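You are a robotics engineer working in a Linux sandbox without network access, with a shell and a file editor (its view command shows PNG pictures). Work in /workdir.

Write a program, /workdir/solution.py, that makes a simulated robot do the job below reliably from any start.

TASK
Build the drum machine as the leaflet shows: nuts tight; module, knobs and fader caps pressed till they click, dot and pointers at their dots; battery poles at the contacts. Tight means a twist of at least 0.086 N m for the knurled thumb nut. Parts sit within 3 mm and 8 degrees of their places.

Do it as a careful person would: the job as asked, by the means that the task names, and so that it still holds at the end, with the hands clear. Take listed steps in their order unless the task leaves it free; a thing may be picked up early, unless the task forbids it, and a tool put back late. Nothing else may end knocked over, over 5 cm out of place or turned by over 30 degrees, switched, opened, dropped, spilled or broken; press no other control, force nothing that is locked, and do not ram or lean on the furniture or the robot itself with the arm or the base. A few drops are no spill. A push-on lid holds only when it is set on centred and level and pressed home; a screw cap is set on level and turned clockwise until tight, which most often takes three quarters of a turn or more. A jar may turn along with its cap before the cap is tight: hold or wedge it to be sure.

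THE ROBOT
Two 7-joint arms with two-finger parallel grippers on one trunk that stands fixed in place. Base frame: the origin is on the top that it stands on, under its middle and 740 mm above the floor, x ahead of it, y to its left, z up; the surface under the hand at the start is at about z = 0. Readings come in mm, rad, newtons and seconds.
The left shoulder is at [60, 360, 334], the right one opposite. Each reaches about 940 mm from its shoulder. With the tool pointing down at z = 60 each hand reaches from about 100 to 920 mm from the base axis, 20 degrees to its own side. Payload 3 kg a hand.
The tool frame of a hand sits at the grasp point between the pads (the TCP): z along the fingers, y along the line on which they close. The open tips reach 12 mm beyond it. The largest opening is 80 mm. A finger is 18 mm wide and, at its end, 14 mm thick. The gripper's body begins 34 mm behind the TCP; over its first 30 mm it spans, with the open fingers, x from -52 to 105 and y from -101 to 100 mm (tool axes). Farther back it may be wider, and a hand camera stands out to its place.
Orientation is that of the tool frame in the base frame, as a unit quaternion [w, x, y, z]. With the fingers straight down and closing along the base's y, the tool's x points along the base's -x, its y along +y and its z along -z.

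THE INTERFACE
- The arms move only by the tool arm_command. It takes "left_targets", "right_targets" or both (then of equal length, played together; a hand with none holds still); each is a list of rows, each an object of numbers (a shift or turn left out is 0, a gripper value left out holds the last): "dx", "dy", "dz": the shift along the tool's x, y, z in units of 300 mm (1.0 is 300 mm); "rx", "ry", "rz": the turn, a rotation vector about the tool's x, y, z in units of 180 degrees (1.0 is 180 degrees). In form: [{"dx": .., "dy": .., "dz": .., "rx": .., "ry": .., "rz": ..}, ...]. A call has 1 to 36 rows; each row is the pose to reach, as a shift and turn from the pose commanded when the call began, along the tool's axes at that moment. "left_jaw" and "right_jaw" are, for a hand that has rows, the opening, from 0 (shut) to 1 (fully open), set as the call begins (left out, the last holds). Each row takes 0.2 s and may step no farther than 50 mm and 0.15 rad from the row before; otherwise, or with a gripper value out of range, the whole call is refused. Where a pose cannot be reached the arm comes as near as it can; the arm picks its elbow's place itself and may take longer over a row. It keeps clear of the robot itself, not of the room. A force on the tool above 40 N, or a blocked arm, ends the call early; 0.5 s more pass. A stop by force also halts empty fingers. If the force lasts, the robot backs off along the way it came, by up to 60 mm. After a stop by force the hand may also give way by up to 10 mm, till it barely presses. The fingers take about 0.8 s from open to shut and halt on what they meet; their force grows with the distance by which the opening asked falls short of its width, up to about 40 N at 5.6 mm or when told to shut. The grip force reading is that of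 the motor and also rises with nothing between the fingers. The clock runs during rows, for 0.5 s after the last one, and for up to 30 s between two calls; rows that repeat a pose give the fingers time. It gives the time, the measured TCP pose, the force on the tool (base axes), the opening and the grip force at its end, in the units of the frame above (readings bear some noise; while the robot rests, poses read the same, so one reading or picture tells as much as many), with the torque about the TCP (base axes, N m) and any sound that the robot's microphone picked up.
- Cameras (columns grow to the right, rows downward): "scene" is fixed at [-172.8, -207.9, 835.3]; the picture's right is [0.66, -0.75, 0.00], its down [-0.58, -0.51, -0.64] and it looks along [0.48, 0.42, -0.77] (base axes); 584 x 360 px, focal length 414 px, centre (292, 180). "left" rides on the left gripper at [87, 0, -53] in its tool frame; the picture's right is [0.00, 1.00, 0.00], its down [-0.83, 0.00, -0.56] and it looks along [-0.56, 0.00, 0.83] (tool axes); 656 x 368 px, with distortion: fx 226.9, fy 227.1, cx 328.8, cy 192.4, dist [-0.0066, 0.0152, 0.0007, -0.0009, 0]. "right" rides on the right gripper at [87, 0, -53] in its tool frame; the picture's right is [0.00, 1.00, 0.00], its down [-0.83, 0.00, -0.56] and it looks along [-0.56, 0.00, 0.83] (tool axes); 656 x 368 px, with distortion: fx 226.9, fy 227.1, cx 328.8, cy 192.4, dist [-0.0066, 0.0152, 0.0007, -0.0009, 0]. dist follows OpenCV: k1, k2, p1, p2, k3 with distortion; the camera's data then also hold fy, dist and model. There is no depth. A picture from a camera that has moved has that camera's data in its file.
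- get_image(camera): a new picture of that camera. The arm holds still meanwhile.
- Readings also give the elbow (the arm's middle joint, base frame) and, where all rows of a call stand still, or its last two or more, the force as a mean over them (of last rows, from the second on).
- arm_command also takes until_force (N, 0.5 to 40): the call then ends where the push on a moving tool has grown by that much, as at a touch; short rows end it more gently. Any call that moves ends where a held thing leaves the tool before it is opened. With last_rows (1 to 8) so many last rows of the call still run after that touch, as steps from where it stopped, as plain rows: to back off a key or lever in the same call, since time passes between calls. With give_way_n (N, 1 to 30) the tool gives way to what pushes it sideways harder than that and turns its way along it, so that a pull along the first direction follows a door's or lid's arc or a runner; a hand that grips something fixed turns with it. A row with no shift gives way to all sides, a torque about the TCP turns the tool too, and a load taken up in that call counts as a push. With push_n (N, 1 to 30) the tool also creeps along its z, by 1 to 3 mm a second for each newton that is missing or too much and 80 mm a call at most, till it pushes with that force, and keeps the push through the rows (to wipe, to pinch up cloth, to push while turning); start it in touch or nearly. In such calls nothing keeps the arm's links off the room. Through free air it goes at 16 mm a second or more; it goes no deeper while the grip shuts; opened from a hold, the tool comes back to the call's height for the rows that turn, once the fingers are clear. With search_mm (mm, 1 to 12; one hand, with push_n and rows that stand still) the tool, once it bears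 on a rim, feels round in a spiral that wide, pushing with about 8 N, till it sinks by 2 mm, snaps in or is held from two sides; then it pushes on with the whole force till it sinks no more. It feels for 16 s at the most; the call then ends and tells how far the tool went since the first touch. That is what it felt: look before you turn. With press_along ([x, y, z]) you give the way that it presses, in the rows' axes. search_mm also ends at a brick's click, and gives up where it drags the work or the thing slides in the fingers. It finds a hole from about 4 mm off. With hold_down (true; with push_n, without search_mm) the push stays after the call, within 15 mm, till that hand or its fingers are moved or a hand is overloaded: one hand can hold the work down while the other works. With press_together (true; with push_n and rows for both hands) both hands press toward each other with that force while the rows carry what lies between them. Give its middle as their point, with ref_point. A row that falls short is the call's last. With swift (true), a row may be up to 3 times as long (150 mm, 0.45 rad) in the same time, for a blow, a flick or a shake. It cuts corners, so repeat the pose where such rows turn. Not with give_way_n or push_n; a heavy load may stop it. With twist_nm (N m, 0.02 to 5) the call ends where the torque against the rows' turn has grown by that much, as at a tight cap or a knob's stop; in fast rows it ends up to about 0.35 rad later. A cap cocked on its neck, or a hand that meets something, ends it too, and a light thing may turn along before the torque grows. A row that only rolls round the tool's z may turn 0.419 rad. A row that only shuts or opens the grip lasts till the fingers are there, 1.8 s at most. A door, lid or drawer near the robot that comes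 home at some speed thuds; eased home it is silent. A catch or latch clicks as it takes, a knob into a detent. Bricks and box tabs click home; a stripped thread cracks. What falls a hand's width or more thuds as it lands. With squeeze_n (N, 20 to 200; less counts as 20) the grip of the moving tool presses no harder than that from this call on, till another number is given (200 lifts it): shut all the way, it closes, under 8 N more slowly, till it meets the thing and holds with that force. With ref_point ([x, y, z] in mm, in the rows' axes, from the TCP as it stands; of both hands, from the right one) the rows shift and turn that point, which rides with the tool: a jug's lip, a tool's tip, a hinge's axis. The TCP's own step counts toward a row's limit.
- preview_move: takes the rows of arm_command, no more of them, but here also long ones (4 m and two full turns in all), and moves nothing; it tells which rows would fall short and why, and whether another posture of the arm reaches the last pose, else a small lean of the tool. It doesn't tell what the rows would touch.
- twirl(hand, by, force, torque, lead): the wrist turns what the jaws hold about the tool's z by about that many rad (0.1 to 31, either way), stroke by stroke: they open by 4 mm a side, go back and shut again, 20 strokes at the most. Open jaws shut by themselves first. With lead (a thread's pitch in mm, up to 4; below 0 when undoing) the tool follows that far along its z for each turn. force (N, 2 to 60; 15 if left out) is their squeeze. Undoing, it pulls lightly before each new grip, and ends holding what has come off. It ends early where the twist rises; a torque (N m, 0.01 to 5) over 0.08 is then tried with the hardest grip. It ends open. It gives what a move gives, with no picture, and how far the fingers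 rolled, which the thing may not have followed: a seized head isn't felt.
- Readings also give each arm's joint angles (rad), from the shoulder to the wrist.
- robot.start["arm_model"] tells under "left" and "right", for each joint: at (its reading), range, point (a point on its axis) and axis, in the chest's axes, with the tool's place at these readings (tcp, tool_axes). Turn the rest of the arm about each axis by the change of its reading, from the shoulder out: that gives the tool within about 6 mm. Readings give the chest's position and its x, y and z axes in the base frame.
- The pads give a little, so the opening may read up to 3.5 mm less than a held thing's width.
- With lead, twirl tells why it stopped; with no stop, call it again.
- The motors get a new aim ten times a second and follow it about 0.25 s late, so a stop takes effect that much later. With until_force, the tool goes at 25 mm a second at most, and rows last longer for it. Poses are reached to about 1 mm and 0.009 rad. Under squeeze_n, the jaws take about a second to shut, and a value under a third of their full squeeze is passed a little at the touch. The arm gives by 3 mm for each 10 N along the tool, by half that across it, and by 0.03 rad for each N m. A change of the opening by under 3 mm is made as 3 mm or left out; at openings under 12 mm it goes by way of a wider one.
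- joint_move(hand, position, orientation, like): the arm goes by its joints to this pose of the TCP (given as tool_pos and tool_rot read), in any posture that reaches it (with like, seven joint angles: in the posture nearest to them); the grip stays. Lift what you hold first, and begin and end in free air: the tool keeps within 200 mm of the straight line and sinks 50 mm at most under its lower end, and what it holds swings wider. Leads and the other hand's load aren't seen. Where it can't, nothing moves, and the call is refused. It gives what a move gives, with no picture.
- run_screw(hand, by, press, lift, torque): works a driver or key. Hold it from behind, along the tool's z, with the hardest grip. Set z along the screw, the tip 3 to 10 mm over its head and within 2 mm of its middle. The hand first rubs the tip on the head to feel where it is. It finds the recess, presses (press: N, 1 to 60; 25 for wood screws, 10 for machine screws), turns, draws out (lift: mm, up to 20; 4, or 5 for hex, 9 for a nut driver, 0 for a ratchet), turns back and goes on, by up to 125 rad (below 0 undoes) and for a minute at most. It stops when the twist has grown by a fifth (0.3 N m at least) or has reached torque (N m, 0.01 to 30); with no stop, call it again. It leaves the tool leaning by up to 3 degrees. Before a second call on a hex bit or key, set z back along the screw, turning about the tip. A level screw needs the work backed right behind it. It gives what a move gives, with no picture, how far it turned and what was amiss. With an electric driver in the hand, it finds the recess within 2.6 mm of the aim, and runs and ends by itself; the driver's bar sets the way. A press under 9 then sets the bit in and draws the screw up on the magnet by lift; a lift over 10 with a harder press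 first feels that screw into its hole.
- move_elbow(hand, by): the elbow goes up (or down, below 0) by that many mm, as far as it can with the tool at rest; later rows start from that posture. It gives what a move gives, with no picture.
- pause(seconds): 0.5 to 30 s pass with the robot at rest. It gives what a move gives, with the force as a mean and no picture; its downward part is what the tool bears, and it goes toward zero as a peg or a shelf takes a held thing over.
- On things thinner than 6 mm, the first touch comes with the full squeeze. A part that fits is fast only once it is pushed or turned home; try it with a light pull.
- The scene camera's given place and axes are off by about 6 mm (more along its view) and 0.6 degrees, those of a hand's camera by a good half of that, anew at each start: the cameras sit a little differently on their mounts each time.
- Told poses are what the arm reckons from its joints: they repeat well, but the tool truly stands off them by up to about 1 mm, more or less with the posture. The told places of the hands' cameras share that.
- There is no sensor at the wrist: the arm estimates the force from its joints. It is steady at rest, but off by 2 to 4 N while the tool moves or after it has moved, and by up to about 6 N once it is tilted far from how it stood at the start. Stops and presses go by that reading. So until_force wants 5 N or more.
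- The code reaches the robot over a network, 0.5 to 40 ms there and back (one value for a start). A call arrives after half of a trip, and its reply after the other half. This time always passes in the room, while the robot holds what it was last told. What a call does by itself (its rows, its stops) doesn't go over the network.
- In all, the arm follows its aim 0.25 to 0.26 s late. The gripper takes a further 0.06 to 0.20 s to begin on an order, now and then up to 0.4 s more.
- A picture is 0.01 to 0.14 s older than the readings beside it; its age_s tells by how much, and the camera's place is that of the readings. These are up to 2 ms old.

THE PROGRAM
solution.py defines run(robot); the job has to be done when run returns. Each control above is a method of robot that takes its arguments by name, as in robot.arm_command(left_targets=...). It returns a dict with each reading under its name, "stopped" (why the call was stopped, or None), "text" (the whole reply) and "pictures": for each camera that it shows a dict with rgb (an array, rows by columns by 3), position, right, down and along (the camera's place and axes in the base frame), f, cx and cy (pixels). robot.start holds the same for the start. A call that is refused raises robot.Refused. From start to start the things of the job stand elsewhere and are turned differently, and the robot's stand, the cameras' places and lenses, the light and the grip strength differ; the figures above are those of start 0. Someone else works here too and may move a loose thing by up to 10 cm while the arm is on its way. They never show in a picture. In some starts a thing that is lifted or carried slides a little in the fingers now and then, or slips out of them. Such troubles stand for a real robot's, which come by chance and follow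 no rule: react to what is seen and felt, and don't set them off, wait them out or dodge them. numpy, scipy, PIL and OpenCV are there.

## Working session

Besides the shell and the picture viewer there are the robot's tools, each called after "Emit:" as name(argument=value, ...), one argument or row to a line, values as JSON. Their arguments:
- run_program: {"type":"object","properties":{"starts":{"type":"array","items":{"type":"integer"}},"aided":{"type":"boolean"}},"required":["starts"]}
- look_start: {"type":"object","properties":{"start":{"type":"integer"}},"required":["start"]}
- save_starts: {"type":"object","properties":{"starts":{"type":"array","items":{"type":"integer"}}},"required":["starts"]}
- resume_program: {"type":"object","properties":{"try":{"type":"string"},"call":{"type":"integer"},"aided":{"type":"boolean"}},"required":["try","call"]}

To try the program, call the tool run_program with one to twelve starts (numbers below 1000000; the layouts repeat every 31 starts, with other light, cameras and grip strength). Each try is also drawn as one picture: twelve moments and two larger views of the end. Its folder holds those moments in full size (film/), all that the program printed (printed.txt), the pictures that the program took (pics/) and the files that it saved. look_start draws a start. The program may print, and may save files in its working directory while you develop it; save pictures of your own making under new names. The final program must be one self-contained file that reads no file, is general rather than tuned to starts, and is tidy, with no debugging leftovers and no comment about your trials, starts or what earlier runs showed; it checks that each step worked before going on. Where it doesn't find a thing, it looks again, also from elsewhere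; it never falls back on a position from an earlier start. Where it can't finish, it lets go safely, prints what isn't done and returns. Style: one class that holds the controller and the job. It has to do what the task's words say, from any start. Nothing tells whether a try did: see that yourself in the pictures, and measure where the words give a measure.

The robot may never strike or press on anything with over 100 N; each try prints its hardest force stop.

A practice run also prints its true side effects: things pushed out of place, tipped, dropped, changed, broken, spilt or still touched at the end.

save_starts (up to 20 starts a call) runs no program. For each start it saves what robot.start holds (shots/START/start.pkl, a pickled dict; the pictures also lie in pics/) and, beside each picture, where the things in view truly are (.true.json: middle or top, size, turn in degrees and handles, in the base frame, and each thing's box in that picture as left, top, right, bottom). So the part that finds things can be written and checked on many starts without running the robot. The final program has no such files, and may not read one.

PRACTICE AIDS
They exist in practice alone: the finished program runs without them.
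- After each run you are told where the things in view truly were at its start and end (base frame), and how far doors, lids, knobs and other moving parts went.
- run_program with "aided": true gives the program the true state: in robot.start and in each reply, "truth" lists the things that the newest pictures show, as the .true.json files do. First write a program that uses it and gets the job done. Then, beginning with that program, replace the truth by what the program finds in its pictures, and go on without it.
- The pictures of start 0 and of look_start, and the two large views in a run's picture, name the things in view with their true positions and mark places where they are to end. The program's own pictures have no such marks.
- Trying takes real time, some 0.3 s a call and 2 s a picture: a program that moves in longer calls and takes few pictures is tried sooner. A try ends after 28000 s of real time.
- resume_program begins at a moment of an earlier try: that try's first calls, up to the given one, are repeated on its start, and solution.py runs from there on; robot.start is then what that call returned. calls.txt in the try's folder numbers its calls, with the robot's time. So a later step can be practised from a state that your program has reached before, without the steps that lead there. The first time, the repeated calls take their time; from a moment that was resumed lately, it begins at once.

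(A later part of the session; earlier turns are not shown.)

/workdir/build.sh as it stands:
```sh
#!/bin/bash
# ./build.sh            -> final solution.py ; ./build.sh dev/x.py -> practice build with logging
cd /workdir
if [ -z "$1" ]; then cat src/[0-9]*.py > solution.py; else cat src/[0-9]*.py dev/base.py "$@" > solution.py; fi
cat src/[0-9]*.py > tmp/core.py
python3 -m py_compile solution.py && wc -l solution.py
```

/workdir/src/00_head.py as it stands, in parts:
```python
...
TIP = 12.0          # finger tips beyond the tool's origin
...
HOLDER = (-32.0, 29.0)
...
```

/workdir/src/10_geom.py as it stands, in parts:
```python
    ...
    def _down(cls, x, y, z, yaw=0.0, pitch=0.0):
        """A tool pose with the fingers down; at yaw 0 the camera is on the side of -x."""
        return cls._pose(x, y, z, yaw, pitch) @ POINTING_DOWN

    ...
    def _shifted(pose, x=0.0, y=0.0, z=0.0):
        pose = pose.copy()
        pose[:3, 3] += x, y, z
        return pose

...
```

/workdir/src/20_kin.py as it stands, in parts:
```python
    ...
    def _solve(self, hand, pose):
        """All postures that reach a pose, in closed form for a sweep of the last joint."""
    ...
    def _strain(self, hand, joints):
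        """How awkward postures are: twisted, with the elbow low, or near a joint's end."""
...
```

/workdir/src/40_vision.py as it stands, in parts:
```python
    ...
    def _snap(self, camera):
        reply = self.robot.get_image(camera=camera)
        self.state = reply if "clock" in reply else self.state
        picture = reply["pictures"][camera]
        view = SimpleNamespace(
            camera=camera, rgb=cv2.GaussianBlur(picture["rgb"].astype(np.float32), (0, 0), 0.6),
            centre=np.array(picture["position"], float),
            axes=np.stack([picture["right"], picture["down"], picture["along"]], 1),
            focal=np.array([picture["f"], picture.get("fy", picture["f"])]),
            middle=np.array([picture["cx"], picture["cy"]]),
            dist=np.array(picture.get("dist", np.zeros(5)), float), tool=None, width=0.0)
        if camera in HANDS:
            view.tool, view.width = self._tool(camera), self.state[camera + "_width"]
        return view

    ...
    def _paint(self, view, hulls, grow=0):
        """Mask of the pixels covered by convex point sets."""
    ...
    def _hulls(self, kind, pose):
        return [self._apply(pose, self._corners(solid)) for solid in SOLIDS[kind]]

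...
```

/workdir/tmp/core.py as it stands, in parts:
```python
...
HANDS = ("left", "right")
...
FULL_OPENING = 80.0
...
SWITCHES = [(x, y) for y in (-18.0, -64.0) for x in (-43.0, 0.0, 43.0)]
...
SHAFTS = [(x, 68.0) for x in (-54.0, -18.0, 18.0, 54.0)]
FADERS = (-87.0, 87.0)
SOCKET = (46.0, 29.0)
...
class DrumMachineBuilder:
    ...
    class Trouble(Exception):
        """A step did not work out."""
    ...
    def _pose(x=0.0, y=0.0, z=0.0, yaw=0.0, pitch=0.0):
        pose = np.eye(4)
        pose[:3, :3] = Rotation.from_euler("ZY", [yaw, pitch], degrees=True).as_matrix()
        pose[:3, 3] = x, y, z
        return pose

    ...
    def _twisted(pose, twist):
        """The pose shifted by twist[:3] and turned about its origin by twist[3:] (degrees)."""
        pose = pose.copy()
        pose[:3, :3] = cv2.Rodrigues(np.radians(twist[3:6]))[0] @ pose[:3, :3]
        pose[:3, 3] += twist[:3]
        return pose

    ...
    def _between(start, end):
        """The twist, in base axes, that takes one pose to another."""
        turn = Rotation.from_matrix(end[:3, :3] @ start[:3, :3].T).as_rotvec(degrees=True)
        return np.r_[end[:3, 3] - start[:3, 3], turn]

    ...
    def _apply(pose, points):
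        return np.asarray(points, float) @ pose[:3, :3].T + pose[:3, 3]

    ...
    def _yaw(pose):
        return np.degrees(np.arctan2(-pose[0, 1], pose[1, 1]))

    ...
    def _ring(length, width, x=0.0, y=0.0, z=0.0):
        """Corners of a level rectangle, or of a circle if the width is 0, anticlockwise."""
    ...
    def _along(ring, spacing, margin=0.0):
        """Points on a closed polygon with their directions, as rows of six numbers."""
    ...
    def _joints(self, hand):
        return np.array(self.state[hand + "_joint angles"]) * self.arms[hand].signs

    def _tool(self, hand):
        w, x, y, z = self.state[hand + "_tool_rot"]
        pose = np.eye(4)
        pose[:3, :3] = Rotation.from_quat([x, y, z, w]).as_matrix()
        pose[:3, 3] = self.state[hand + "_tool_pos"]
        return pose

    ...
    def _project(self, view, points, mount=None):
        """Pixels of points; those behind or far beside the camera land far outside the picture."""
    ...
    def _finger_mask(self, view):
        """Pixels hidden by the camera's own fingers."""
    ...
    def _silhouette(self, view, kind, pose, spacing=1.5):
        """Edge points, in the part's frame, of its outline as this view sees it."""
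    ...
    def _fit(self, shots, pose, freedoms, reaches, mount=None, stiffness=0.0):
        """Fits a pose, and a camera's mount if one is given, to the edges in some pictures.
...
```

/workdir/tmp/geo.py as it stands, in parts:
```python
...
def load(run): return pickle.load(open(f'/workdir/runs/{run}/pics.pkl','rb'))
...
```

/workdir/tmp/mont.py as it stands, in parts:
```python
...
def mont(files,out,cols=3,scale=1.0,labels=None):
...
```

```bash
cd /workdir; cat > src/30_motion.py <<'EOF'

    # ------------------------------------------------------------------ moves

    def _call(self, control, **arguments):
        try:
            self.state = getattr(self.robot, control)(**arguments)
        except self.robot.Refused as refusal:
            raise self.Trouble(f"{control} was refused: {refusal}") from refusal
        return self.state

    def _play(self, hand, poses, opening=None, **options):
        """Takes a hand through poses in one call, and keeps track of the pose last commanded."""
        start = self.aim[hand]
        rows = []
        for pose in poses:
            twist = self._between(start, pose).reshape(2, 3) @ start[:3, :3] / [[300.0], [180.0]]
            rows.append(dict(zip(("dx", "dy", "dz", "rx", "ry", "rz"), twist.ravel().tolist())))
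        options[hand + "_targets"] = rows
        if opening is not None:
            options[hand + "_jaw"] = float(np.clip(opening / FULL_OPENING, 0, 1))
        reply = self._call("arm_command", **options)
        cut = reply["stopped"] or "push_n" in options or "out of reach" in reply["text"]
        self.aim[hand] = self._tool(hand) if cut else poses[-1]
        return reply

    def _line(self, hand, pose, step=40.0, rest=0, **options):
        """Moves a hand straight to a pose, by so many mm a row, and rests there for some rows."""
        start = self.aim[hand]
        twist = self._between(start, pose)
        count = max(np.linalg.norm(twist[:3]) / step, np.linalg.norm(twist[3:]) / 7.5, 1)
        count = min(int(np.ceil(count)), 36 - rest)
        poses = [self._twisted(start, twist * row / count) for row in range(1, count + 1)]
        return self._play(hand, poses + poses[-1:] * rest, **options)

    def _jaws(self, hand, opening, **options):
        self._play(hand, [self.aim[hand]], opening, **options)
        return self.state[hand + "_width"]

    def _swing(self, hand, pose, joints):
        """Goes by the joints to a pose, in the posture given."""
        x, y, z, w = Rotation.from_matrix(pose[:3, :3]).as_quat().tolist()
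        reply = self._call("joint_move", hand=hand, position=pose[:3, 3].tolist(), orientation=[w, x, y, z],
                           like=(joints * self.arms[hand].signs).tolist())
        self.aim[hand] = self._tool(hand) if reply["stopped"] else pose
        return reply
EOF
cat > src/45_case.py <<'EOF'

    # ------------------------------------------------------------------ the case

    def _board_edges(self):
        """Outlines of the bright things on the case's board."""
        rings = [self._ring(16.0, 16.0, x, y, 31.2) for x, y in SWITCHES]
        rings += [self._ring(9.8, 71.8, x, 0.0, 33.6) for x in FADERS]
        rings.append(self._ring(38.0, 18.0, *SOCKET, 22.5))
        straight = [self._along(ring, 3.0, margin=2.0) for ring in rings]
        round_ = [self._along(self._ring(15.3, 0, x, y, 31.3), 3.0) for x, y in SHAFTS]
        return np.vstack(straight + round_)
EOF
cat > dev/base.py <<'EOF'


import pickle, time, traceback
np.set_printoptions(precision=2, suppress=True, linewidth=220)


class Dev(DrumMachineBuilder):
    def __init__(self, robot):
        self.f = open('log.txt', 'w'); self.pics = []; self.tag = ''; self.t0 = time.time(); self.ncall = 0
        self.truth = robot.start.get('truth')
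        super().__init__(robot)

    def log(self, *a):
        print(*a, file=self.f, flush=True)

    def show(self, pose):
        tilt = np.degrees(np.arccos(np.clip(abs(pose[2, 2]), 0, 1)))
        return f"{pose[:3, 3]} y{self._yaw(pose):.1f} t{tilt:.1f}"

    def _call(self, control, **arguments):
        t = time.time()
        hand = arguments.get('hand') or ('left' if 'left_targets' in arguments else 'right')
        opts = {k: (len(v) if k.endswith('targets') else (round(v * 80, 1) if k.endswith('jaw') else v)) for k, v in arguments.items() if k not in ('hand', 'orientation', 'like', 'position')}
        try:
            r = super()._call(control, **arguments)
        except self.Trouble as e:
            self.log('   REFUSED', control, opts, e); raise
        self.ncall += 1
        extra = ' | '.join(l for l in r['text'].split('\n') if not l.startswith(('left_', 'right_', 'chest', 'clock', 'left joints', 'right joints', 'truth')))
        self.log(f"  #{self.ncall} {control[:5]} {hand[0]} {opts} -> {self.show(self._tool(hand))} F{r[hand+'_force']} T{r[hand+'_torque']} w{r[hand+'_width']} g{r[hand+'_grip_force']} q{self._joints(hand)} t{r['clock']:.0f} r{time.time()-t:.1f}", ('STOP ' + str(r['stopped'])) if r['stopped'] else '', extra)
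        return r

    def _snap(self, camera):
        view = super()._snap(camera)
        self.ncall += 1
        self.truth = self.state.get('truth')
        keep = SimpleNamespace(**vars(view)); keep.rgb = self.state['pictures'][camera]['rgb']; keep.tag = self.tag; keep.truth = self.truth
        keep.mount = self.mount[camera].copy(); keep.case = self.case
        keep.joints = {h: self._joints(h) for h in HANDS}; keep.tools = {h: self._tool(h) for h in HANDS}
        view.index = keep.index = len(self.pics)
        self.log(f"  #{self.ncall} pic {len(self.pics)} {camera} {self.tag}")
        self.pics.append(keep)
        return view

    def save(self):
        pickle.dump(self.pics, open('pics.pkl', 'wb'))

    def main(self):
        self.build()


def run(robot):
    job = JOB(robot)
    try:
        job.main()
    except Exception:
        job.log(traceback.format_exc()); print(traceback.format_exc()[-600:])
    finally:
        job.log('real time', round(time.time() - job.t0), 'cpu', round(time.process_time()), 'calls', job.ncall)
        job.save()


JOB = Dev
EOF
./build.sh
cat > tmp/off.py <<'EOF'
import sys,pickle,numpy as np,cv2
sys.path.insert(0,'/workdir/tmp')
from types import SimpleNamespace as NS
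from core import *
from mont import mont
np.set_printoptions(precision=2, suppress=True, linewidth=220)
def builder(start=5,cls=DrumMachineBuilder):
    st=pickle.load(open(f'/workdir/shots/{start}/start.pkl','rb'))
    return cls(NS(start=st))
def blur(v):
    w=NS(**vars(v)); w.raw=v.rgb; w.rgb=cv2.GaussianBlur(v.rgb.astype(np.float32),(0,0),.6); return w
def views(run):
    import glob
    d=glob.glob(f'/workdir/runs/{int(run):03d}_*')[0]
    return [blur(v) for v in pickle.load(open(d+'/pics.pkl','rb'))]
def oldview(p):
    T=np.eye(4); T[:3,3],T[:3,:3]=p[p['cam']+'_pose']
    return blur(NS(camera=p['cam'],rgb=p['rgb'],centre=np.array(p['position'],float),axes=np.stack([p['right'],p['down'],p['along']],1),focal=np.array([p['f'],p.get('fy',p['f'])]),middle=np.array([p['cx'],p['cy']]),dist=np.array(p.get('dist',np.zeros(5))),tool=T,width=p[p['cam']+'_w'],tag=p['tag']))
def gam(im,g=0.65): return (255*(np.clip(im,0,255)/255.)**g).astype(np.uint8)
def crop(b,v,centre,half=40,s=5,pts=(),g=.65,mount=None):
    u=b._project(v,centre,mount); x0,y0=u-half
    M=np.array([[s,0,-x0*s],[0,s,-y0*s]],float)
    im=np.ascontiguousarray(gam(cv2.warpAffine(v.raw,M,(int(2*half*s),)*2,flags=cv2.INTER_CUBIC),g)[...,::-1])
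    for P,col in pts:
        for q in (b._project(v,P,mount) if P.shape[1]==3 else P): cv2.circle(im,(int(round((q[0]-x0)*s)),int(round((q[1]-y0)*s))),1,col,-1)
    return im
def ortho(b,v,pose,box,s=4,z=0,g=.65):
    x0,x1,y0,y1=box
    X,Y=np.meshgrid(x0+(np.arange(int((x1-x0)*s))+.5)/s,y1-(np.arange(int((y1-y0)*s))+.5)/s)
    uv=b._project(v,b._apply(pose,np.stack([X,Y,np.full_like(X,z)],-1))).astype(np.float32)
    return np.ascontiguousarray(gam(cv2.remap(v.raw,uv[...,0],uv[...,1],cv2.INTER_CUBIC),g)[...,::-1])
def sh(b,p): return f"{p[:3,3]} y{b._yaw(p):.2f} t{np.degrees(np.arccos(min(1,abs(p[2,2])))):.1f}"
EOF
cat > tmp/t3.py <<'EOF'
from off import *
import time
b=builder(); V=[oldview(p) for p in pickle.load(open('/workdir/runs/005_start5/pics.pkl','rb'))]
E=b._board_edges(); print(E.shape)
PL=[[1,0,0,0,0,0],[0,1,0,0,0,0],[0,0,0,0,0,1]]
for k,v in enumerate(V): print(k,v.tag,sh(b,v.tool),end=' | ' if k%2==0 else '\n')
t=time.time()
shots=[(v,v.rgb[...,0].copy(),lambda p:E,b._finger_mask(v)) for v in V[:33]]
f=b._fit(shots,b._pose(310,31,0,-90),PL,[8,6,4,3,2,2],np.zeros(6)); print(sh(b,f.pose),f.mount,f.share,time.time()-t)
b.mount['left']=f.mount
for kind,idx,p in [('battery',range(48,54),b._pose(477,198,0,57)),('module',range(54,60),b._pose(539,363,0,-86)),('plate',range(33,48),b._pose(275,324,0,-35))]:
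    ims=[]
    for k in idx:
        v=V[k]; g=b._fit([(v,v.rgb,lambda q:b._silhouette(v,kind,q),b._finger_mask(v))],p,PL,[5,3,2]); print(kind,k,sh(b,g.pose),g.matched,round(g.share,2))
        ims.append(crop(b,v,g.pose[:3,3]+[0,0,8],50,3,[(b._apply(g.pose,b._silhouette(v,kind,g.pose)[:,:3]),(255,0,255))]))
    if kind!='plate': mont(ims,f'tmp/{kind}.png',6,1)
cv2.imwrite('tmp/a.png',np.vstack([cv2.imread('tmp/battery.png'),cv2.imread('tmp/module.png')]))
EOF
cat tmp/mont.py; python3 tmp/t3.py
```

```text
428 solution.py
import sys,cv2,numpy as np
def mont(files,out,cols=3,scale=1.0,labels=None):
    ims=[cv2.imread(f) if isinstance(f,str) else f for f in files]
    ims=[cv2.resize(i,None,fx=scale,fy=scale,interpolation=cv2.INTER_CUBIC if scale>1 else cv2.INTER_AREA) for i in ims]
    h=max(i.shape[0] for i in ims); w=max(i.shape[1] for i in ims)
    rows=(len(ims)+cols-1)//cols
    M=np.zeros((rows*h,cols*w,3),np.uint8)
    for k,i in enumerate(ims):
        r,c=divmod(k,cols); M[r*h:r*h+i.shape[0],c*w:c*w+i.shape[1]]=i
        lab=labels[k] if labels else (files[k][-28:] if isinstance(files[k],str) else str(k))
        cv2.putText(M,lab,(c*w+3,r*h+14),0,0.45,(0,255,255),1)
    cv2.imwrite(out,M)
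if __name__=='__main__':
    mont(sys.argv[4:],sys.argv[1],int(sys.argv[2]),float(sys.argv[3]))
(314, 6)
0 case top [352.6  30.7 138. ] y-0.01 t34.2 | 1 case mid [309.2  31.5 129.2] y0.00 t0.3
2 case mid [350.6  31.1 129.5] y-0.11 t0.7 | 3 case low [309.6  91.3  72.3] y-0.11 t0.2
4 case low [310.3 -29.6  72.5] y-0.00 t0.2 | 5 case low [360.9 -28.2  72.2] y-0.00 t0.2
6 case low [359.2  30.6  71.7] y-0.00 t0.7 | 7 case low [360.   91.2  71.6] y-0.11 t0.3
8 case low [410.4  90.6  72.6] y0.11 t0.2 | 9 case low [409.5  30.8  72.2] y0.23 t0.2
10 case low [410.3 -28.4  71.9] y0.23 t0.2 | 11 case top [310.8 -10.6 137.3] y-89.99 t34.0
12 case mid [309.7  29.9 129.9] y-90.00 t0.5 | 13 case mid [309.4  -8.8 129.9] y-89.92 t0.4
14 case low [371.   31.3  71.4] y-90.00 t0.3 | 15 case low [249.2  30.4  72.4] y-89.92 t0.4
16 case low [249.4 -19.1  71. ] y-89.84 t0.3 | 17 case low [311.  -19.1  71.9] y-90.49 t0.3
18 case low [370.3 -18.8  72.2] y-90.00 t0.2 | 19 case low [369.7 -69.3  72. ] y-89.92 t0.4
20 case low [309.8 -68.5  72.7] y-89.92 t0.2 | 21 case low [250.  -68.6  72.4] y-89.92 t0.2
22 case top [267.6  30.9 136.8] y-179.60 t34.3 | 23 case mid [310.7  30.6 130.1] y179.77 t0.4
24 case mid [269.8  31.2 130.3] y-179.89 t0.3 | 25 case low [309.2 -28.9  71.4] y-179.89 t0.4
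26 case low [310.5  91.3  72.1] y179.54 t0.4 | 27 case low [259.9  91.2  71.4] y-179.77 t0.6
28 case low [260.5  29.5  72.7] y-179.77 t0.3 | 29 case low [259.8 -28.6  71.4] y179.77 t0.3
30 case low [210.2 -28.7  72.6] y179.77 t0.4 | 31 case low [209.1  31.7  71.1] y-179.77 t0.4
32 case low [210.1  90.4  72.3] y-179.77 t0.2 | 33 plate top [292.6 295.  132.5] y12.09 t12.1
34 plate low [292.7 294.9 132.5] y11.98 t12.0 | 35 plate low [292.7 294.9 132.5] y11.98 t12.0
36 plate low [292.7 294.9 132.5] y11.98 t12.0 | 37 plate low [292.7 294.9 132.5] y11.98 t12.0
38 plate top [287.4 316.1 116.9] y-34.76 t20.3 | 39 plate low [307.5 332.1  84.8] y-34.78 t9.8
40 plate low [307.8 331.9  84.8] y-34.89 t9.7 | 41 plate low [322.  258.2  64.5] y-35.06 t3.2
42 plate low [329.9 264.4  63.4] y-35.02 t2.5 | 43 plate top [306.8 282.8  83.5] y-66.85 t9.0
44 plate low [306.8 282.7  83.4] y-66.69 t9.0 | 45 plate low [306.8 282.7  83.4] y-66.69 t9.0
46 plate low [306.8 282.7  83.4] y-66.69 t9.0 | 47 plate low [306.8 282.7  83.4] y-66.69 t9.0
48 battery [493.8 224.3  39.4] y57.13 t0.3 | 49 battery [476.7 197.7  39.8] y56.97 t0.3
50 battery [502.2 181.5  40.1] y-33.72 t0.5 | 51 battery [476.2 198.1  39.8] y-32.41 t0.2
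52 battery [460.9 172.7  40. ] y-123.28 t0.1 | 53 battery [477.3 197.9  39.6] y-122.77 t0.1
54 module [542.1 333.3  34.6] y-86.11 t0.2 | 55 module [538.7 363.2  35.2] y-85.79 t0.4
56 module [569.4 364.7  34.7] y4.01 t0.1 | 57 module [538.7 363.6  35.6] y3.78 t0.0
58 module [536.7 392.3  34.9] y94.13 t0.3 | 59 module [538.9 363.2  34.6] y94.13 t0.3
[310.28  31.37   0.  ] y-90.45 t0.0 [ 2.24  1.09 -4.36 -0.1  -0.06  0.07] 0.8051965008486748 0.6649982929229736
battery 48 [477.88 199.95   0.  ] y56.52 t0.0 72 0.69
battery 49 [476.72 197.9    0.  ] y57.54 t0.0 77 0.74
battery 50 [478.63 198.5    0.  ] y56.48 t0.0 67 0.64
battery 51 [478.76 198.01   0.  ] y57.13 t0.0 61 0.59
battery 52 [476.66 197.61   0.  ] y56.82 t0.0 81 0.78
battery 53 [476.45 197.3    0.  ] y57.22 t0.0 78 0.75
module 54 [538.64 362.39   0.  ] y-85.65 t0.0 76 1.0
module 55 [538.42 362.33   0.  ] y-85.94 t0.0 71 0.93
module 56 [539.18 363.26   0.  ] y-85.71 t0.0 76 1.0
module 57 [539.3  363.24   0.  ] y-85.23 t0.0 76 1.0
module 58 [538.72 363.5    0.  ] y-85.39 t0.0 68 0.89
module 59 [538.8  363.23   0.  ] y-85.60 t0.0 71 0.93
plate 33 [274.64 325.46   0.  ] y-35.31 t0.0 481 0.97
plate 34 [274.52 325.46   0.  ] y-35.28 t0.0 480 0.97
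plate 35 [274.51 325.46   0.  ] y-35.28 t0.0 479 0.97
plate 36 [274.51 325.47   0.  ] y-35.27 t0.0 474 0.96
plate 37 [274.5  325.47   0.  ] y-35.28 t0.0 477 0.97
plate 38 [274.99 325.55   0.  ] y-35.22 t0.0 425 0.97
plate 39 [275.54 324.87   0.  ] y-35.32 t0.0 339 1.0
plate 40 [275.4  324.81   0.  ] y-35.34 t0.0 340 1.0
plate 41 [275.42 323.95   0.  ] y-35.40 t0.0 204 0.71
plate 42 [275.44 324.21   0.  ] y-35.41 t0.0 201 0.71
plate 43 [275.13 324.21   0.  ] y-35.11 t0.0 279 0.76
plate 44 [275.16 324.33   0.  ] y-35.17 t0.0 275 0.75
plate 45 [275.19 324.32   0.  ] y-35.17 t0.0 271 0.74
plate 46 [275.19 324.31   0.  ] y-35.18 t0.0 269 0.73
plate 47 [275.2  324.33   0.  ] y-35.17 t0.0 276 0.75
```

View /workdir/tmp/a.png

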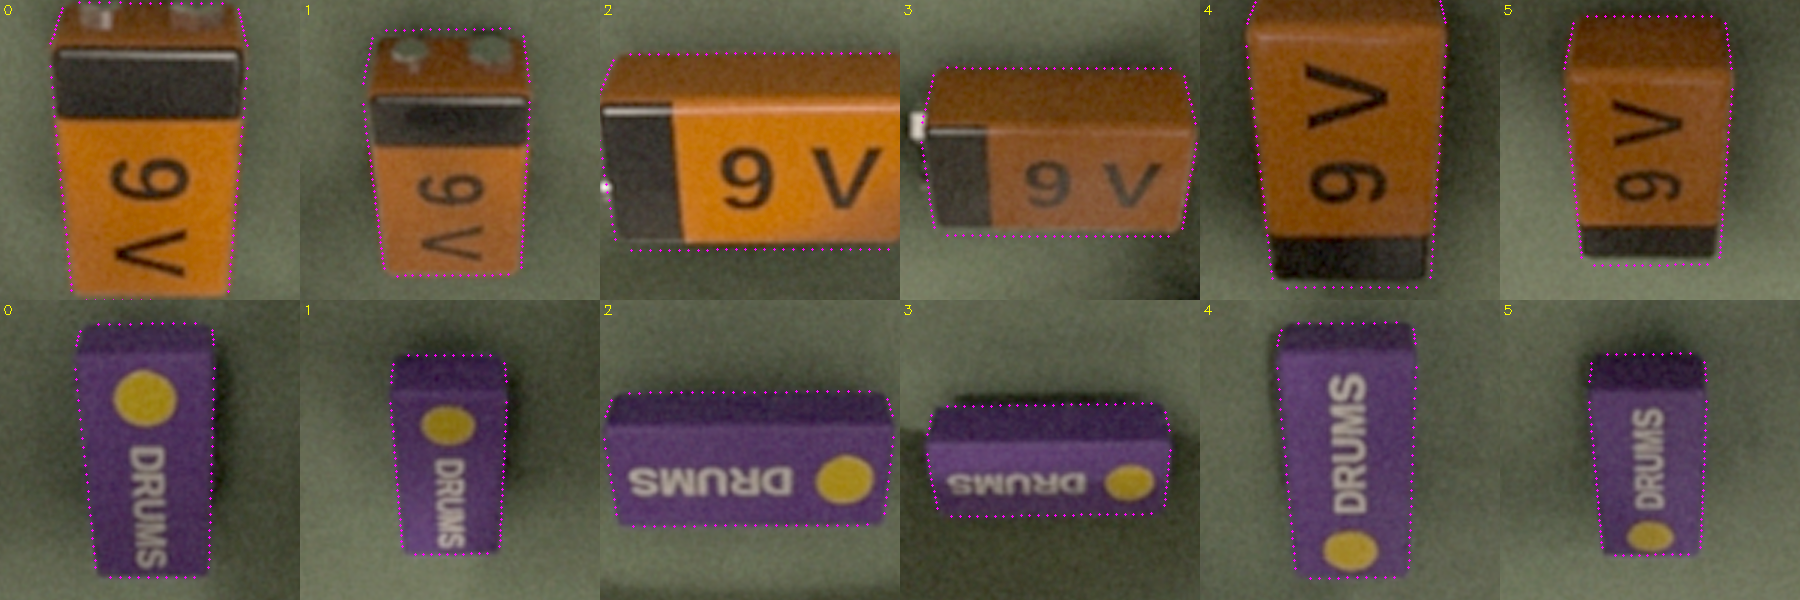

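```bash
cd /workdir; cat > dev/xlib.py <<'EOF'


PL = np.eye(6)[[0, 1, 5]]
XY = np.eye(6)[[0, 1]]


class X(Dev):
    def go(self, hand, pose):
        qs = self._solve(hand, pose)
        cost = self._strain(hand, qs) + 0.05 * np.abs(qs - self._joints(hand)).sum(1)
        return self._swing(hand, pose, qs[cost.argmin()])

    def true(self, name, k=0):
        t = [t for t in self.truth if name in t['name']][k]
        return self._pose(t['centre'][0], t['centre'][1], 0, t['yaw'])

    def logtruth(self, *names):
        for t in self.truth or []:
            if any(n in t['name'] for n in names):
                self.log('    TRUTH', t['name'], t['centre'], t['yaw'], t['tilt'], t['foot_top_z'])

    def pic(self, hand, tag):
        self.tag = tag
        return self._snap(hand)

    def calib(self, hand, case, yaws):
        E = self._board_edges(); shots = []
        for yaw, z in yaws:
            self.go(hand, self._down(case[0, 3], case[1, 3], z, yaw))
            v = self.pic(hand, 'calib'); shots.append((v, v.rgb[..., 0].copy(), lambda p: E, self._finger_mask(v)))
        f = self._fit(shots, case, PL, [8, 6, 4, 3, 2, 2], np.zeros(6))
        self.mount[hand], self.case = f.mount, f.pose
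        self.log('CAL', hand, self.show(f.pose), f.mount.tolist(), f.share)

    def fitpart(self, v, kind, pose, free=PL, reaches=(5, 3, 2)):
        g = self._fit([(v, v.rgb, lambda q: self._silhouette(v, kind, q), self._finger_mask(v))], pose, free, reaches)
        self.log('FIT', kind, self.show(g.pose), g.matched, round(g.share, 2))
        return g.pose

    def fitcase(self, v, hide=()):
        E = self._board_edges()
        g = self._fit([(v, v.rgb[..., 0].copy(), lambda p: E, self._finger_mask(v) | self._paint(v, hide, 3))], self.case, PL, [4, 2, 2])
        self.log('FIT case', self.show(g.pose), g.matched, round(g.share, 2))
        return g.pose
EOF
cat > dev/e1.py <<'EOF'


class E(X):
    def main(self):
        h = 'left'
        self.go('right', self._down(300, -700, 400, -54))
        self.go(h, self._down(400, 200, 250, 0))
        self.calib(h, self._pose(310, 31, 0, -90), [(0, 130), (-90, 90), (-180, 130), (-90, 170)])
        for kind, p, seat, zs, tip, width in [('module', self._pose(539, 363, 0, -86), SOCKET, 16.5, 6.5, 18), ('battery', self._pose(477, 198, 0, 57), HOLDER, 14.5, 8, 26)]:
            self.go(h, p @ self._down(0, 0, 120))
            self._line(h, p @ self._down(0, 0, 55), opening=width + 20)
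            p = self.fitpart(self.pic(h, kind + ' hover'), kind, p)
            g = self._down(0, 0, TIP + tip)
            self._line(h, p @ g)
            self.pic(h, kind + ' before grip')
            self._jaws(h, 0)
            v = self.pic(h, kind + ' gripped'); p = self.fitpart(v, kind, p)
            held = np.linalg.inv(self._tool(h)) @ p
            self._line(h, self._shifted(self.aim[h], z=110))
            v = self.pic(h, kind + ' lifted'); q = self.fitpart(v, kind, self._tool(h) @ held); self.log('  slid', self._between(self._tool(h) @ held, q))
            tgt = self.case @ self._pose(*seat, zs)
            self.go(h, self._shifted(tgt @ np.linalg.inv(held), z=90))
            self._line(h, self._shifted(tgt @ np.linalg.inv(held), z=25))
            v = self.pic(h, kind + ' over seat'); q = self.fitpart(v, kind, self._tool(h) @ held); self.log('  slid', self._between(self._tool(h) @ held, q))
            self.case = self.fitcase(v, self._hulls(kind, q))
            tgt = self.case @ self._pose(*seat, zs)
            self._line(h, self._shifted(tgt @ np.linalg.inv(held), z=11))
            self.log('  err', self._between(tgt, self._tool(h) @ held))
            self.pic(h, kind + ' near seat')
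            for k in range(8):
                r = self._line(h, self._shifted(self.aim[h], z=-2), rest=2)
                self.log('  err', self._between(tgt, self._tool(h) @ held))
                if r['stopped'] or r[h + '_force'][2] > 22: break
            self.pic(h, kind + ' in seat'); self.logtruth(kind, 'case')
            self._jaws(h, width + 5)
            self._line(h, self._shifted(self.aim[h], z=50))
            self.pic(h, kind + ' left'); self.logtruth(kind, 'case')
            self._line(h, self._shifted(self.aim[h], z=50))


JOB = E
EOF
./build.sh dev/xlib.py dev/e1.py
```

```text
576 solution.py
```

Emit:
run_program(
  starts=[5],
  aided=true,
)

```text
start 5: the program ran to its end; ended at 6 s after 4 calls; force stops 0; side effects: none; picture: runs/009_start5/film.png
truly, at the start (base frame, mm): drum machine case middle [310.0, 31.0, 26.0], turned -90.0 degrees; square battery middle [477.0, 198.0, 9.0], turned 57.0 degrees; red drum pad middle [259.0, -200.0, 9.0], turned -8.0 degrees; blue drum pad middle [153.0, -231.0, 9.0], turned 45.0 degrees; yellow drum pad middle [148.0, -18.0, 9.0], turned 89.0 degrees; blue drum pad middle [235.0, -140.0, 9.0], turned 112.0 degrees; yellow drum pad middle [344.0, -243.0, 9.0], turned -2.0 degrees; red drum pad middle [527.0, -225.0, 9.0], turned 11.0 degrees; face plate middle [275.0, 324.0, 9.0], turned -35.0 degrees; sound module middle [539.0, 363.0, 8.0], turned -86.0 degrees; knurled thumb nut middle [315.0, -161.0, 6.0], turned 88.0 degrees; knurled thumb nut middle [536.0, -362.0, 6.0], turned 61.0 degrees; knurled thumb nut middle [281.0, -261.0, 6.0], turned 92.0 degrees; knurled thumb nut middle [375.0, -163.0, 6.0], turned 127.0 degrees; black pointer knob middle [481.0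, 4.0, 9.0], turned 19.0 degrees; teal pointer knob middle [451.0, -274.0, 9.0], turned 102.0 degrees
truly, at the end (base frame, mm): drum machine case middle [310.0, 31.0, 26.0], turned -90.0 degrees; square battery middle [477.0, 198.0, 9.0], turned 57.0 degrees; red drum pad middle [259.0, -200.0, 9.0], turned -8.0 degrees; blue drum pad middle [153.0, -231.0, 9.0], turned 45.0 degrees; yellow drum pad middle [148.0, -18.0, 9.0], turned 89.0 degrees; blue drum pad middle [235.0, -140.0, 9.0], turned 112.0 degrees; yellow drum pad middle [344.0, -243.0, 9.0], turned -2.0 degrees; red drum pad middle [527.0, -225.0, 9.0], turned 11.0 degrees; face plate middle [275.0, 324.0, 9.0], turned -35.0 degrees; sound module middle [539.0, 363.0, 8.0], turned -86.0 degrees; knurled thumb nut middle [315.0, -161.0, 6.0], turned 88.0 degrees; knurled thumb nut middle [536.0, -362.0, 6.0], turned 61.0 degrees; knurled thumb nut middle [281.0, -261.0, 6.0], turned 92.0 degrees; knurled thumb nut middle [375.0, -163.0, 6.0], turned 127.0 degrees; black pointer knob middle [481.0, 4.0, 9.0], turned 19.0 degrees; teal pointer knob middle [451.0, -274.0, 9.0], turned 102.0 degrees
^^^^^^^^^^^^^^^^^^^^^^^^^^^^^^^^^^^^^^^^^^^^^^^^^^^^^^^^^^^^^^^^^^^^^^^^^^^^
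  File "solution.py", line 521, in calib
    v = self.pic(hand, 'calib'); shots.append((v, v.rgb[..., 0].copy(), lambda p: E, self._finger_mask(v)))
  File "solution.py", line 515, in pic
    return self._snap(hand)
           ~~~~~~~~~~^^^^^^
  File "solution.py", line 465, in _snap
    keep = SimpleNamespace(**vars(view)); keep.rgb = self.state['pictures'][camera]['rgb']; keep.tag = self.tag; keep.truth = self.truth
                                                     ~~~~~~~~~~~~~~~~~~~~~~^^^^^^^^
KeyError: 'left'
```

```bash
cd /workdir; python3 - <<'EOF'
s=open('src/40_vision.py').read()
s=s.replace('''        reply = self.robot.get_image(camera=camera)
        self.state = reply if "clock" in reply else self.state
        picture = reply["pictures"][camera]
''','''        picture = self.robot.get_image(camera=camera)["pictures"][camera]
''')
open('src/40_vision.py','w').write(s)
s=open('dev/base.py').read()
s=s.replace('''        super().__init__(robot)
''','''        super().__init__(Spy(robot))
''')
s=s.replace('''class Dev(''','''class Spy:
    def __init__(self, robot):
        self.inner = robot

    def __getattr__(self, name):
        return getattr(self.inner, name)

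    def get_image(self, **k):
        self.last = self.inner.get_image(**k)
        return self.last


class Dev(''')
s=s.replace("self.truth = self.state.get('truth')","self.truth = self.robot.last.get('truth')").replace("self.state['pictures']","self.robot.last['pictures']")
open('dev/base.py','w').write(s)
EOF
./build.sh dev/xlib.py dev/e1.py; cat runs/009_start5/calls.txt
```

```text
586 solution.py
1 2.7 s joint_move
2 4.4 s joint_move
3 6.2 s joint_move
4 6.2 s get_image
```

Emit:
run_program(
  starts=[5],
  aided=true,
)

```text
start 5: the program ran to its end; ended at 64 s after 64 calls; force stops 1, the hardest at 40 N; side effects: none; picture: runs/010_start5/film.png
truly, at the start (base frame, mm): drum machine case middle [310.0, 31.0, 26.0], turned -90.0 degrees; square battery middle [477.0, 198.0, 9.0], turned 57.0 degrees; red drum pad middle [259.0, -200.0, 9.0], turned -8.0 degrees; blue drum pad middle [153.0, -231.0, 9.0], turned 45.0 degrees; yellow drum pad middle [148.0, -18.0, 9.0], turned 89.0 degrees; blue drum pad middle [235.0, -140.0, 9.0], turned 112.0 degrees; yellow drum pad middle [344.0, -243.0, 9.0], turned -2.0 degrees; red drum pad middle [527.0, -225.0, 9.0], turned 11.0 degrees; face plate middle [275.0, 324.0, 9.0], turned -35.0 degrees; sound module middle [539.0, 363.0, 8.0], turned -86.0 degrees; knurled thumb nut middle [315.0, -161.0, 6.0], turned 88.0 degrees; knurled thumb nut middle [536.0, -362.0, 6.0], turned 61.0 degrees; knurled thumb nut middle [281.0, -261.0, 6.0], turned 92.0 degrees; knurled thumb nut middle [375.0, -163.0, 6.0], turned 127.0 degrees; black pointer knob middle [481.0, 4.0, 9.0], turned 19.0 degrees; teal pointer knob middle [451.0, -274.0, 9.0], turned 102.0 degrees
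truly, at the end (base frame, mm): drum machine case middle [310.0, 31.0, 26.0], turned -90.0 degrees; square battery middle [457.0, 168.0, 9.0], turned 34.0 degrees; red drum pad middle [259.0, -200.0, 9.0], turned -8.0 degrees; blue drum pad middle [153.0, -231.0, 9.0], turned 45.0 degrees; yellow drum pad middle [148.0, -18.0, 9.0], turned 89.0 degrees; blue drum pad middle [235.0, -140.0, 9.0], turned 112.0 degrees; yellow drum pad middle [344.0, -243.0, 9.0], turned -2.0 degrees; red drum pad middle [527.0, -225.0, 9.0], turned 11.0 degrees; face plate middle [275.0, 324.0, 9.0], turned -35.0 degrees; sound module middle [339.0, -15.0, 26.0], turned -90.0 degrees; knurled thumb nut middle [315.0, -161.0, 6.0], turned 88.0 degrees; knurled thumb nut middle [536.0, -362.0, 6.0], turned 61.0 degrees; knurled thumb nut middle [281.0, -261.0, 6.0], turned 92.0 degrees; knurled thumb nut middle [375.0, -163.0, 6.0], turned 127.0 degrees; black pointer knob middle [481.0, 4.0, 9.0], turned 19.0 degrees; teal pointer knob middle [451.0, -274.0, 9.0], turned 102.0 degrees
```

```bash
cd /workdir; cat runs/010_start5/log.txt | sed 's/ q\[[^]]*\]//'
```

```text
  #1 joint r {} -> [ 299.9 -700.4  400.1] y-53.9 t0.2 F[0.5, -0.4, -1.3] T[0.06, 0.07, -0.1] w80.0 g0.0 t3 r1.8  
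  #2 joint l {} -> [399.5 200.3 249.3] y0.1 t0.2 F[1.0, -0.7, 2.0] T[-0.17, 0.05, 0.1] w80.0 g0.0 t4 r1.3  
  #3 joint l {} -> [309.7  30.9 129.7] y0.3 t0.1 F[0.3, 0.5, 1.8] T[-0.15, 0.11, -0.02] w80.0 g0.0 t6 r1.3  
  #4 pic 0 left calib
  #5 joint l {} -> [310.3  30.8  90. ] y-89.8 t0.1 F[-0.6, -1.2, 1.5] T[-0.01, -0.01, 0.11] w80.0 g0.1 t9 r2.0  
  #6 pic 1 left calib
  #7 joint l {} -> [310.2  30.9 130.2] y-180.0 t0.1 F[0.8, 0.1, 0.7] T[-0.37, 0.15, 0.13] w80.0 g0.0 t12 r1.9  
  #8 pic 2 left calib
  #9 joint l {} -> [310.8  30.9 170.3] y-89.8 t0.3 F[0.6, 0.9, 0.7] T[-0.39, 0.07, -0.01] w80.0 g0.1 t15 r2.5  
  #10 pic 3 left calib
CAL left [309.95  31.58   0.  ] y-90.3 t0.0 [1.8694860786661773, 0.8251843594039674, -4.7782786442547796, -0.15847569765682584, 0.009468833710147482, 0.030693000843582483] 0.910699919549477
  #11 joint l {} -> [538.5 362.9 119.4] y-86.2 t0.2 F[-0.3, -1.7, 2.0] T[0.09, -0.13, 0.14] w80.0 g0.0 t18 r1.6  
  #12 arm_c l {'left_targets': 2, 'left_jaw': 38.0} -> [538.7 363.   55.3] y-85.9 t0.3 F[-0.2, -0.8, 1.2] T[-0.08, 0.02, 0.2] w37.7 g0.0 t19 r1.3  
  #13 pic 4 left module hover
FIT module [538.56 362.93   0.  ] y-85.5 t0.0 72 0.95
  #14 arm_c l {'left_targets': 1} -> [538.3 363.   18.1] y-85.4 t0.2 F[-0.2, 0.1, 1.1] T[-0.17, -0.08, 0.12] w37.7 g0.0 t20 r0.5  
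  #15 pic 5 left module before grip
  #16 arm_c l {'left_targets': 1, 'left_jaw': 0.0} -> [538.2 362.9  18.2] y-85.4 t0.2 F[0.0, -0.1, 0.9] T[-0.15, -0.1, 0.13] w17.0 g32.0 t21 r0.9  
  #17 pic 6 left module gripped
FIT module [537.93 362.52   0.  ] y-85.5 t0.0 28 1.0
  #18 arm_c l {'left_targets': 3} -> [538.  362.5 127.7] y-85.4 t0.2 F[-0.9, -0.8, 1.0] T[-0.1, -0.06, 0.14] w17.0 g31.7 t22 r1.3  
  #19 pic 7 left module lifted
FIT module [537.66 362.27 109.5 ] y-84.6 t0.0 28 1.0
  slid [-0.07  0.15  0.    0.   -0.    0.89]
  #20 joint l {} -> [339.  -14.2 124.9] y-90.3 t0.0 F[-0.4, 0.1, 0.9] T[-0.17, 0.1, 0.08] w17.0 g31.6 t24 r1.9  
  #21 arm_c l {'left_targets': 2} -> [339.6 -14.6  60.5] y-90.2 t0.3 F[-0.3, 0.9, 1.8] T[-0.33, -0.09, 0.08] w17.0 g31.6 t25 r1.3  
  #22 pic 8 left module over seat
FIT module [339.04 -14.84  42.3 ] y-90.4 t0.2 26 0.93
  slid [-0.26  0.17  0.   -0.   -0.   -0.13]
FIT case [309.77  31.56   0.  ] y-90.3 t0.0 160 0.82
  #23 arm_c l {'left_targets': 1} -> [339.  -14.   45.7] y-90.3 t0.3 F[0.5, -0.2, 1.2] T[-0.19, 0.0, 0.19] w17.0 g32.0 t26 r0.7  
  err [ 0.18  0.23 11.   -0.08  0.07 -0.14]
  #24 pic 9 left module near seat
  #25 arm_c l {'left_targets': 3} -> [339.  -14.   43.8] y-90.3 t0.3 F[0.0, -1.0, 1.6] T[0.03, -0.07, 0.07] w17.0 g31.8 t27 r0.9  
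  err [ 0.18  0.23  9.1  -0.08  0.07 -0.14]
  #26 arm_c l {'left_targets': 3} -> [338.9 -14.1  41.8] y-90.3 t0.3 F[-0.6, 0.1, 2.5] T[-0.14, -0.14, 0.17] w17.0 g32.0 t28 r0.8  
  err [ 0.08  0.13  7.1  -0.08  0.07 -0.14]
  #27 arm_c l {'left_targets': 3} -> [339.  -14.1  40. ] y-90.3 t0.3 F[1.3, -0.4, 1.7] T[-0.19, 0.15, 0.05] w17.0 g32.6 t30 r1.0  
  err [ 0.18  0.13  5.3  -0.08  0.07 -0.14]
  #28 arm_c l {'left_targets': 3} -> [339.2 -14.6  39.5] y-90.3 t0.2 F[0.5, -1.0, 4.8] T[-0.12, -0.02, 0.08] w17.0 g32.0 t31 r1.4  
  err [ 0.4  -0.34  4.8  -0.   -0.01 -0.14]
  #29 arm_c l {'left_targets': 3} -> [338.9 -14.9  36.4] y-90.3 t0.4 F[0.0, -3.0, 4.2] T[0.01, 0.04, 0.17] w17.0 g32.3 t32 r1.0  
  err [ 0.08 -0.72  1.7  -0.24  0.07 -0.14]
  #30 arm_c l {'left_targets': 3} -> [339.  -14.9  36.3] y-90.3 t0.4 F[-1.0, -1.6, 9.2] T[0.02, 0.06, 0.19] w17.0 g32.7 t33 r0.9  
  err [ 0.18 -0.72  1.6  -0.24  0.07 -0.14]
  #31 arm_c l {'left_targets': 3} -> [339.2 -14.9  36.3] y-90.3 t0.4 F[-1.7, -0.8, 12.0] T[0.03, 0.06, 0.18] w17.0 g31.9 t34 r0.9  
  err [ 0.38 -0.72  1.6  -0.24  0.07 -0.14]
  #32 arm_c l {'left_targets': 3} -> [339.2 -15.   36.2] y-90.3 t0.4 F[-3.5, 1.0, 17.5] T[0.03, 0.09, 0.18] w17.0 g31.8 t35 r1.0  
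  err [ 0.38 -0.82  1.5  -0.24  0.07 -0.14]
  #33 pic 10 left module in seat
    TRUTH drum machine case [310.0, 31.0, 26.0] -90.0 0 [0.0, 52.0]
    TRUTH sound module [339.0, -15.0, 26.0] -90.0 0 [18.0, 33.0]
  #34 arm_c l {'left_targets': 1, 'left_jaw': 23.0} -> [339.  -14.8  36.5] y-90.3 t0.2 F[1.0, -0.2, 1.5] T[-0.09, 0.04, 0.05] w23.0 g0.0 t37 r1.6  
  #35 arm_c l {'left_targets': 2} -> [338.7 -14.5  80.3] y-90.3 t0.3 F[0.4, -0.8, 1.1] T[-0.11, 0.1, 0.07] w23.0 g0.0 t38 r1.0  
  #36 pic 11 left module left
    TRUTH drum machine case [310.0, 31.0, 26.0] -90.0 0 [0.0, 52.0]
    TRUTH sound module [339.0, -15.0, 26.0] -90.0 0 [18.0, 33.0]
  #37 arm_c l {'left_targets': 2} -> [338.7 -13.8 129.6] y-90.3 t0.2 F[1.2, -0.1, 0.8] T[-0.18, 0.09, 0.13] w23.0 g0.1 t39 r1.0  
  #38 joint l {} -> [476.8 198.6 120.4] y57.1 t0.3 F[0.3, -0.8, 0.2] T[-0.14, -0.12, 0.12] w23.0 g0.0 t42 r3.4  
  #39 arm_c l {'left_targets': 2, 'left_jaw': 46.0} -> [477.4 198.1  55.6] y57.1 t0.3 F[0.4, -0.4, 1.6] T[-0.11, 0.05, 0.16] w46.0 g0.1 t43 r1.1  
  #40 pic 12 left battery hover
FIT battery [477.6  198.27   0.  ] y56.8 t0.0 85 0.82
  #41 arm_c l {'left_targets': 1} -> [477.4 198.1  20. ] y57.1 t0.3 F[0.2, 0.0, 0.7] T[-0.2, -0.14, 0.16] w46.0 g0.0 t44 r0.6  
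  #42 pic 13 left battery before grip
  #43 arm_c l {'left_targets': 1, 'left_jaw': 0.0} -> [477.5 198.1  19.8] y56.6 t0.3 F[0.6, 0.4, 0.5] T[-0.19, -0.04, 0.18] w25.3 g31.6 t45 r2.2  
  #44 pic 14 left battery gripped
FIT battery [478.08 199.39   0.  ] y57.5 t0.0 37 0.76
  #45 arm_c l {'left_targets': 3} -> [476.6 198.  129.4] y56.5 t0.3 F[-0.2, -1.6, -0.5] T[0.11, 0.08, 0.02] w25.3 g31.8 t46 r1.6  
  #46 pic 15 left battery lifted
FIT battery [477.79 200.12 109.6 ] y57.0 t0.0 33 0.69
  slid [ 0.61  0.83  0.    0.    0.   -0.26]
  #47 joint l {} -> [451.3 163.  128.9] y25.0 t0.3 F[-0.1, -1.1, 0.8] T[-0.1, 0.02, 0.09] w0.0 g25.0 t48 r2.0 STOP stopped (left hand): the held thing left the tool; the commanded pose is now the measured one heard: thud | stopped (left hand): the held thing left the tool; the commanded pose is now the measured one
  #48 arm_c l {'left_targets': 16} -> [338.8  64.7  58.7] y-91.1 t0.4 F[0.5, 0.0, 1.3] T[-0.16, 0.11, 0.07] w0.0 g24.9 t52 r4.1  
  #49 pic 16 left battery over seat
FIT battery [330.71  66.78  38.89] y-119.3 t0.3 14 0.24
  slid [ -8.26   3.37   0.    -0.     0.   -29.04]
FIT case [309.88  31.72   0.  ] y-90.3 t0.0 161 0.77
  #50 arm_c l {'left_targets': 1} -> [339.1  65.4  45.3] y-90.9 t0.3 F[-0.2, 0.0, 1.2] T[-0.13, 0.02, 0.09] w0.0 g25.4 t53 r0.9  
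  err [ 0.22  0.5  10.99  0.25  0.17  0.21]
  #51 pic 17 left battery near seat
  #52 arm_c l {'left_targets': 3} -> [339.5  64.7  43.4] y-90.9 t0.3 F[0.0, 0.1, 1.4] T[-0.36, -0.07, 0.1] w0.0 g25.0 t54 r1.2  
  err [ 0.62 -0.2   9.09  0.25  0.17  0.21]
  #53 arm_c l {'left_targets': 3} -> [339.6  64.7  41.3] y-90.9 t0.3 F[-0.1, 0.0, 1.5] T[-0.12, -0.05, 0.1] w0.0 g25.2 t55 r1.2  
  err [ 0.72 -0.2   6.99  0.25  0.17  0.21]
  #54 arm_c l {'left_targets': 3} -> [339.3  64.8  39.2] y-90.8 t0.3 F[-0.3, -0.4, 1.2] T[-0.22, -0.04, 0.13] w0.0 g25.2 t56 r1.2  
  err [ 0.42 -0.1   4.89  0.25  0.17  0.29]
  #55 arm_c l {'left_targets': 3} -> [339.3  64.6  37.2] y-90.8 t0.3 F[0.2, -0.4, 0.9] T[-0.15, 0.07, 0.11] w0.0 g24.5 t57 r0.9  
  err [ 0.42 -0.3   2.89  0.25  0.17  0.29]
  #56 arm_c l {'left_targets': 3} -> [339.6  64.7  35.4] y-90.9 t0.2 F[0.0, 0.6, 0.7] T[-0.18, -0.05, 0.12] w0.0 g24.7 t58 r1.2  
  err [ 0.74 -0.23  1.1   0.17  0.09  0.21]
  #57 arm_c l {'left_targets': 3} -> [339.5  64.7  33.3] y-90.9 t0.2 F[-0.3, -0.4, 1.2] T[-0.12, 0.04, 0.14] w0.0 g24.5 t59 r0.9  
  err [ 0.64 -0.23 -1.    0.17  0.09  0.21]
  #58 arm_c l {'left_targets': 3} -> [339.5  64.8  31.3] y-90.9 t0.2 F[-0.8, -0.7, 1.4] T[-0.1, -0.11, 0.34] w0.0 g25.1 t60 r1.7  
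  err [ 0.64 -0.13 -3.    0.17  0.09  0.21]
  #59 arm_c l {'left_targets': 3} -> [339.3  64.7  30.4] y-90.9 t0.2 F[-0.9, 0.6, 6.3] T[-0.19, -0.21, 0.18] w0.0 g25.3 t62 r1.6  
  err [ 0.44 -0.23 -3.9   0.17  0.09  0.21]
  #60 pic 18 left battery in seat
    TRUTH drum machine case [310.0, 31.0, 26.0] -90.0 0 [0.0, 52.0]
    TRUTH square battery [457.0, 168.0, 9.0] 34.0 0 [0.0, 17.0]
  #61 arm_c l {'left_targets': 1, 'left_jaw': 31.0} -> [341.4  65.   30.4] y-90.5 t0.3 F[5.4, 1.3, 1.6] T[-0.36, -0.14, 0.14] w30.1 g0.0 t63 r0.9 STOP stopped in row 1 (left hand): the force on the tool passed its limit at 40 N (the readings are from after the stop); the commanded pose is now the measured one stops so far: 1, the hardest at 40 N | stopped in row 1 (left hand): the force on the tool passed its limit at 40 N (the readings are from after the stop); the commanded pose is now the measured one
  #62 arm_c l {'left_targets': 2} -> [340.1  65.3  80.5] y-90.7 t0.2 F[0.5, -0.5, 0.3] T[-0.19, -0.02, 0.04] w4.4 g0.1 t64 r1.1  stops so far: 1, the hardest at 40 N
  #63 pic 19 left battery left
    TRUTH drum machine case [310.0, 31.0, 26.0] -90.0 0 [0.0, 52.0]
    TRUTH square battery [457.0, 168.0, 9.0] 34.0 0 [0.0, 17.0]
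  #64 arm_c l {'left_targets': 2} -> [339.5  64.4 130.6] y-90.7 t0.2 F[0.5, -0.5, 1.0] T[-0.01, -0.09, -0.02] w4.4 g0.1 t64 r1.0  stops so far: 1, the hardest at 40 N
real time 81 cpu 1 calls 64
```

```bash
cd /workdir
cat > tmp/m3.py <<'EOF'
from off import *
V=views(sys.argv[1]); cols=int(sys.argv[2]); sc=float(sys.argv[3]); idx=[int(a) for a in sys.argv[4:]]
mont([np.ascontiguousarray(gam(V[k].raw,.75)[::-1,::-1,::-1]) for k in idx],'/workdir/tmp/a.png',cols,sc,[f"{k} {V[k].tag}" for k in idx])
EOF
python3 tmp/m3.py 10 3 1 5 6 8 9 10 11 14 17 18
```

```text
(no output)
```

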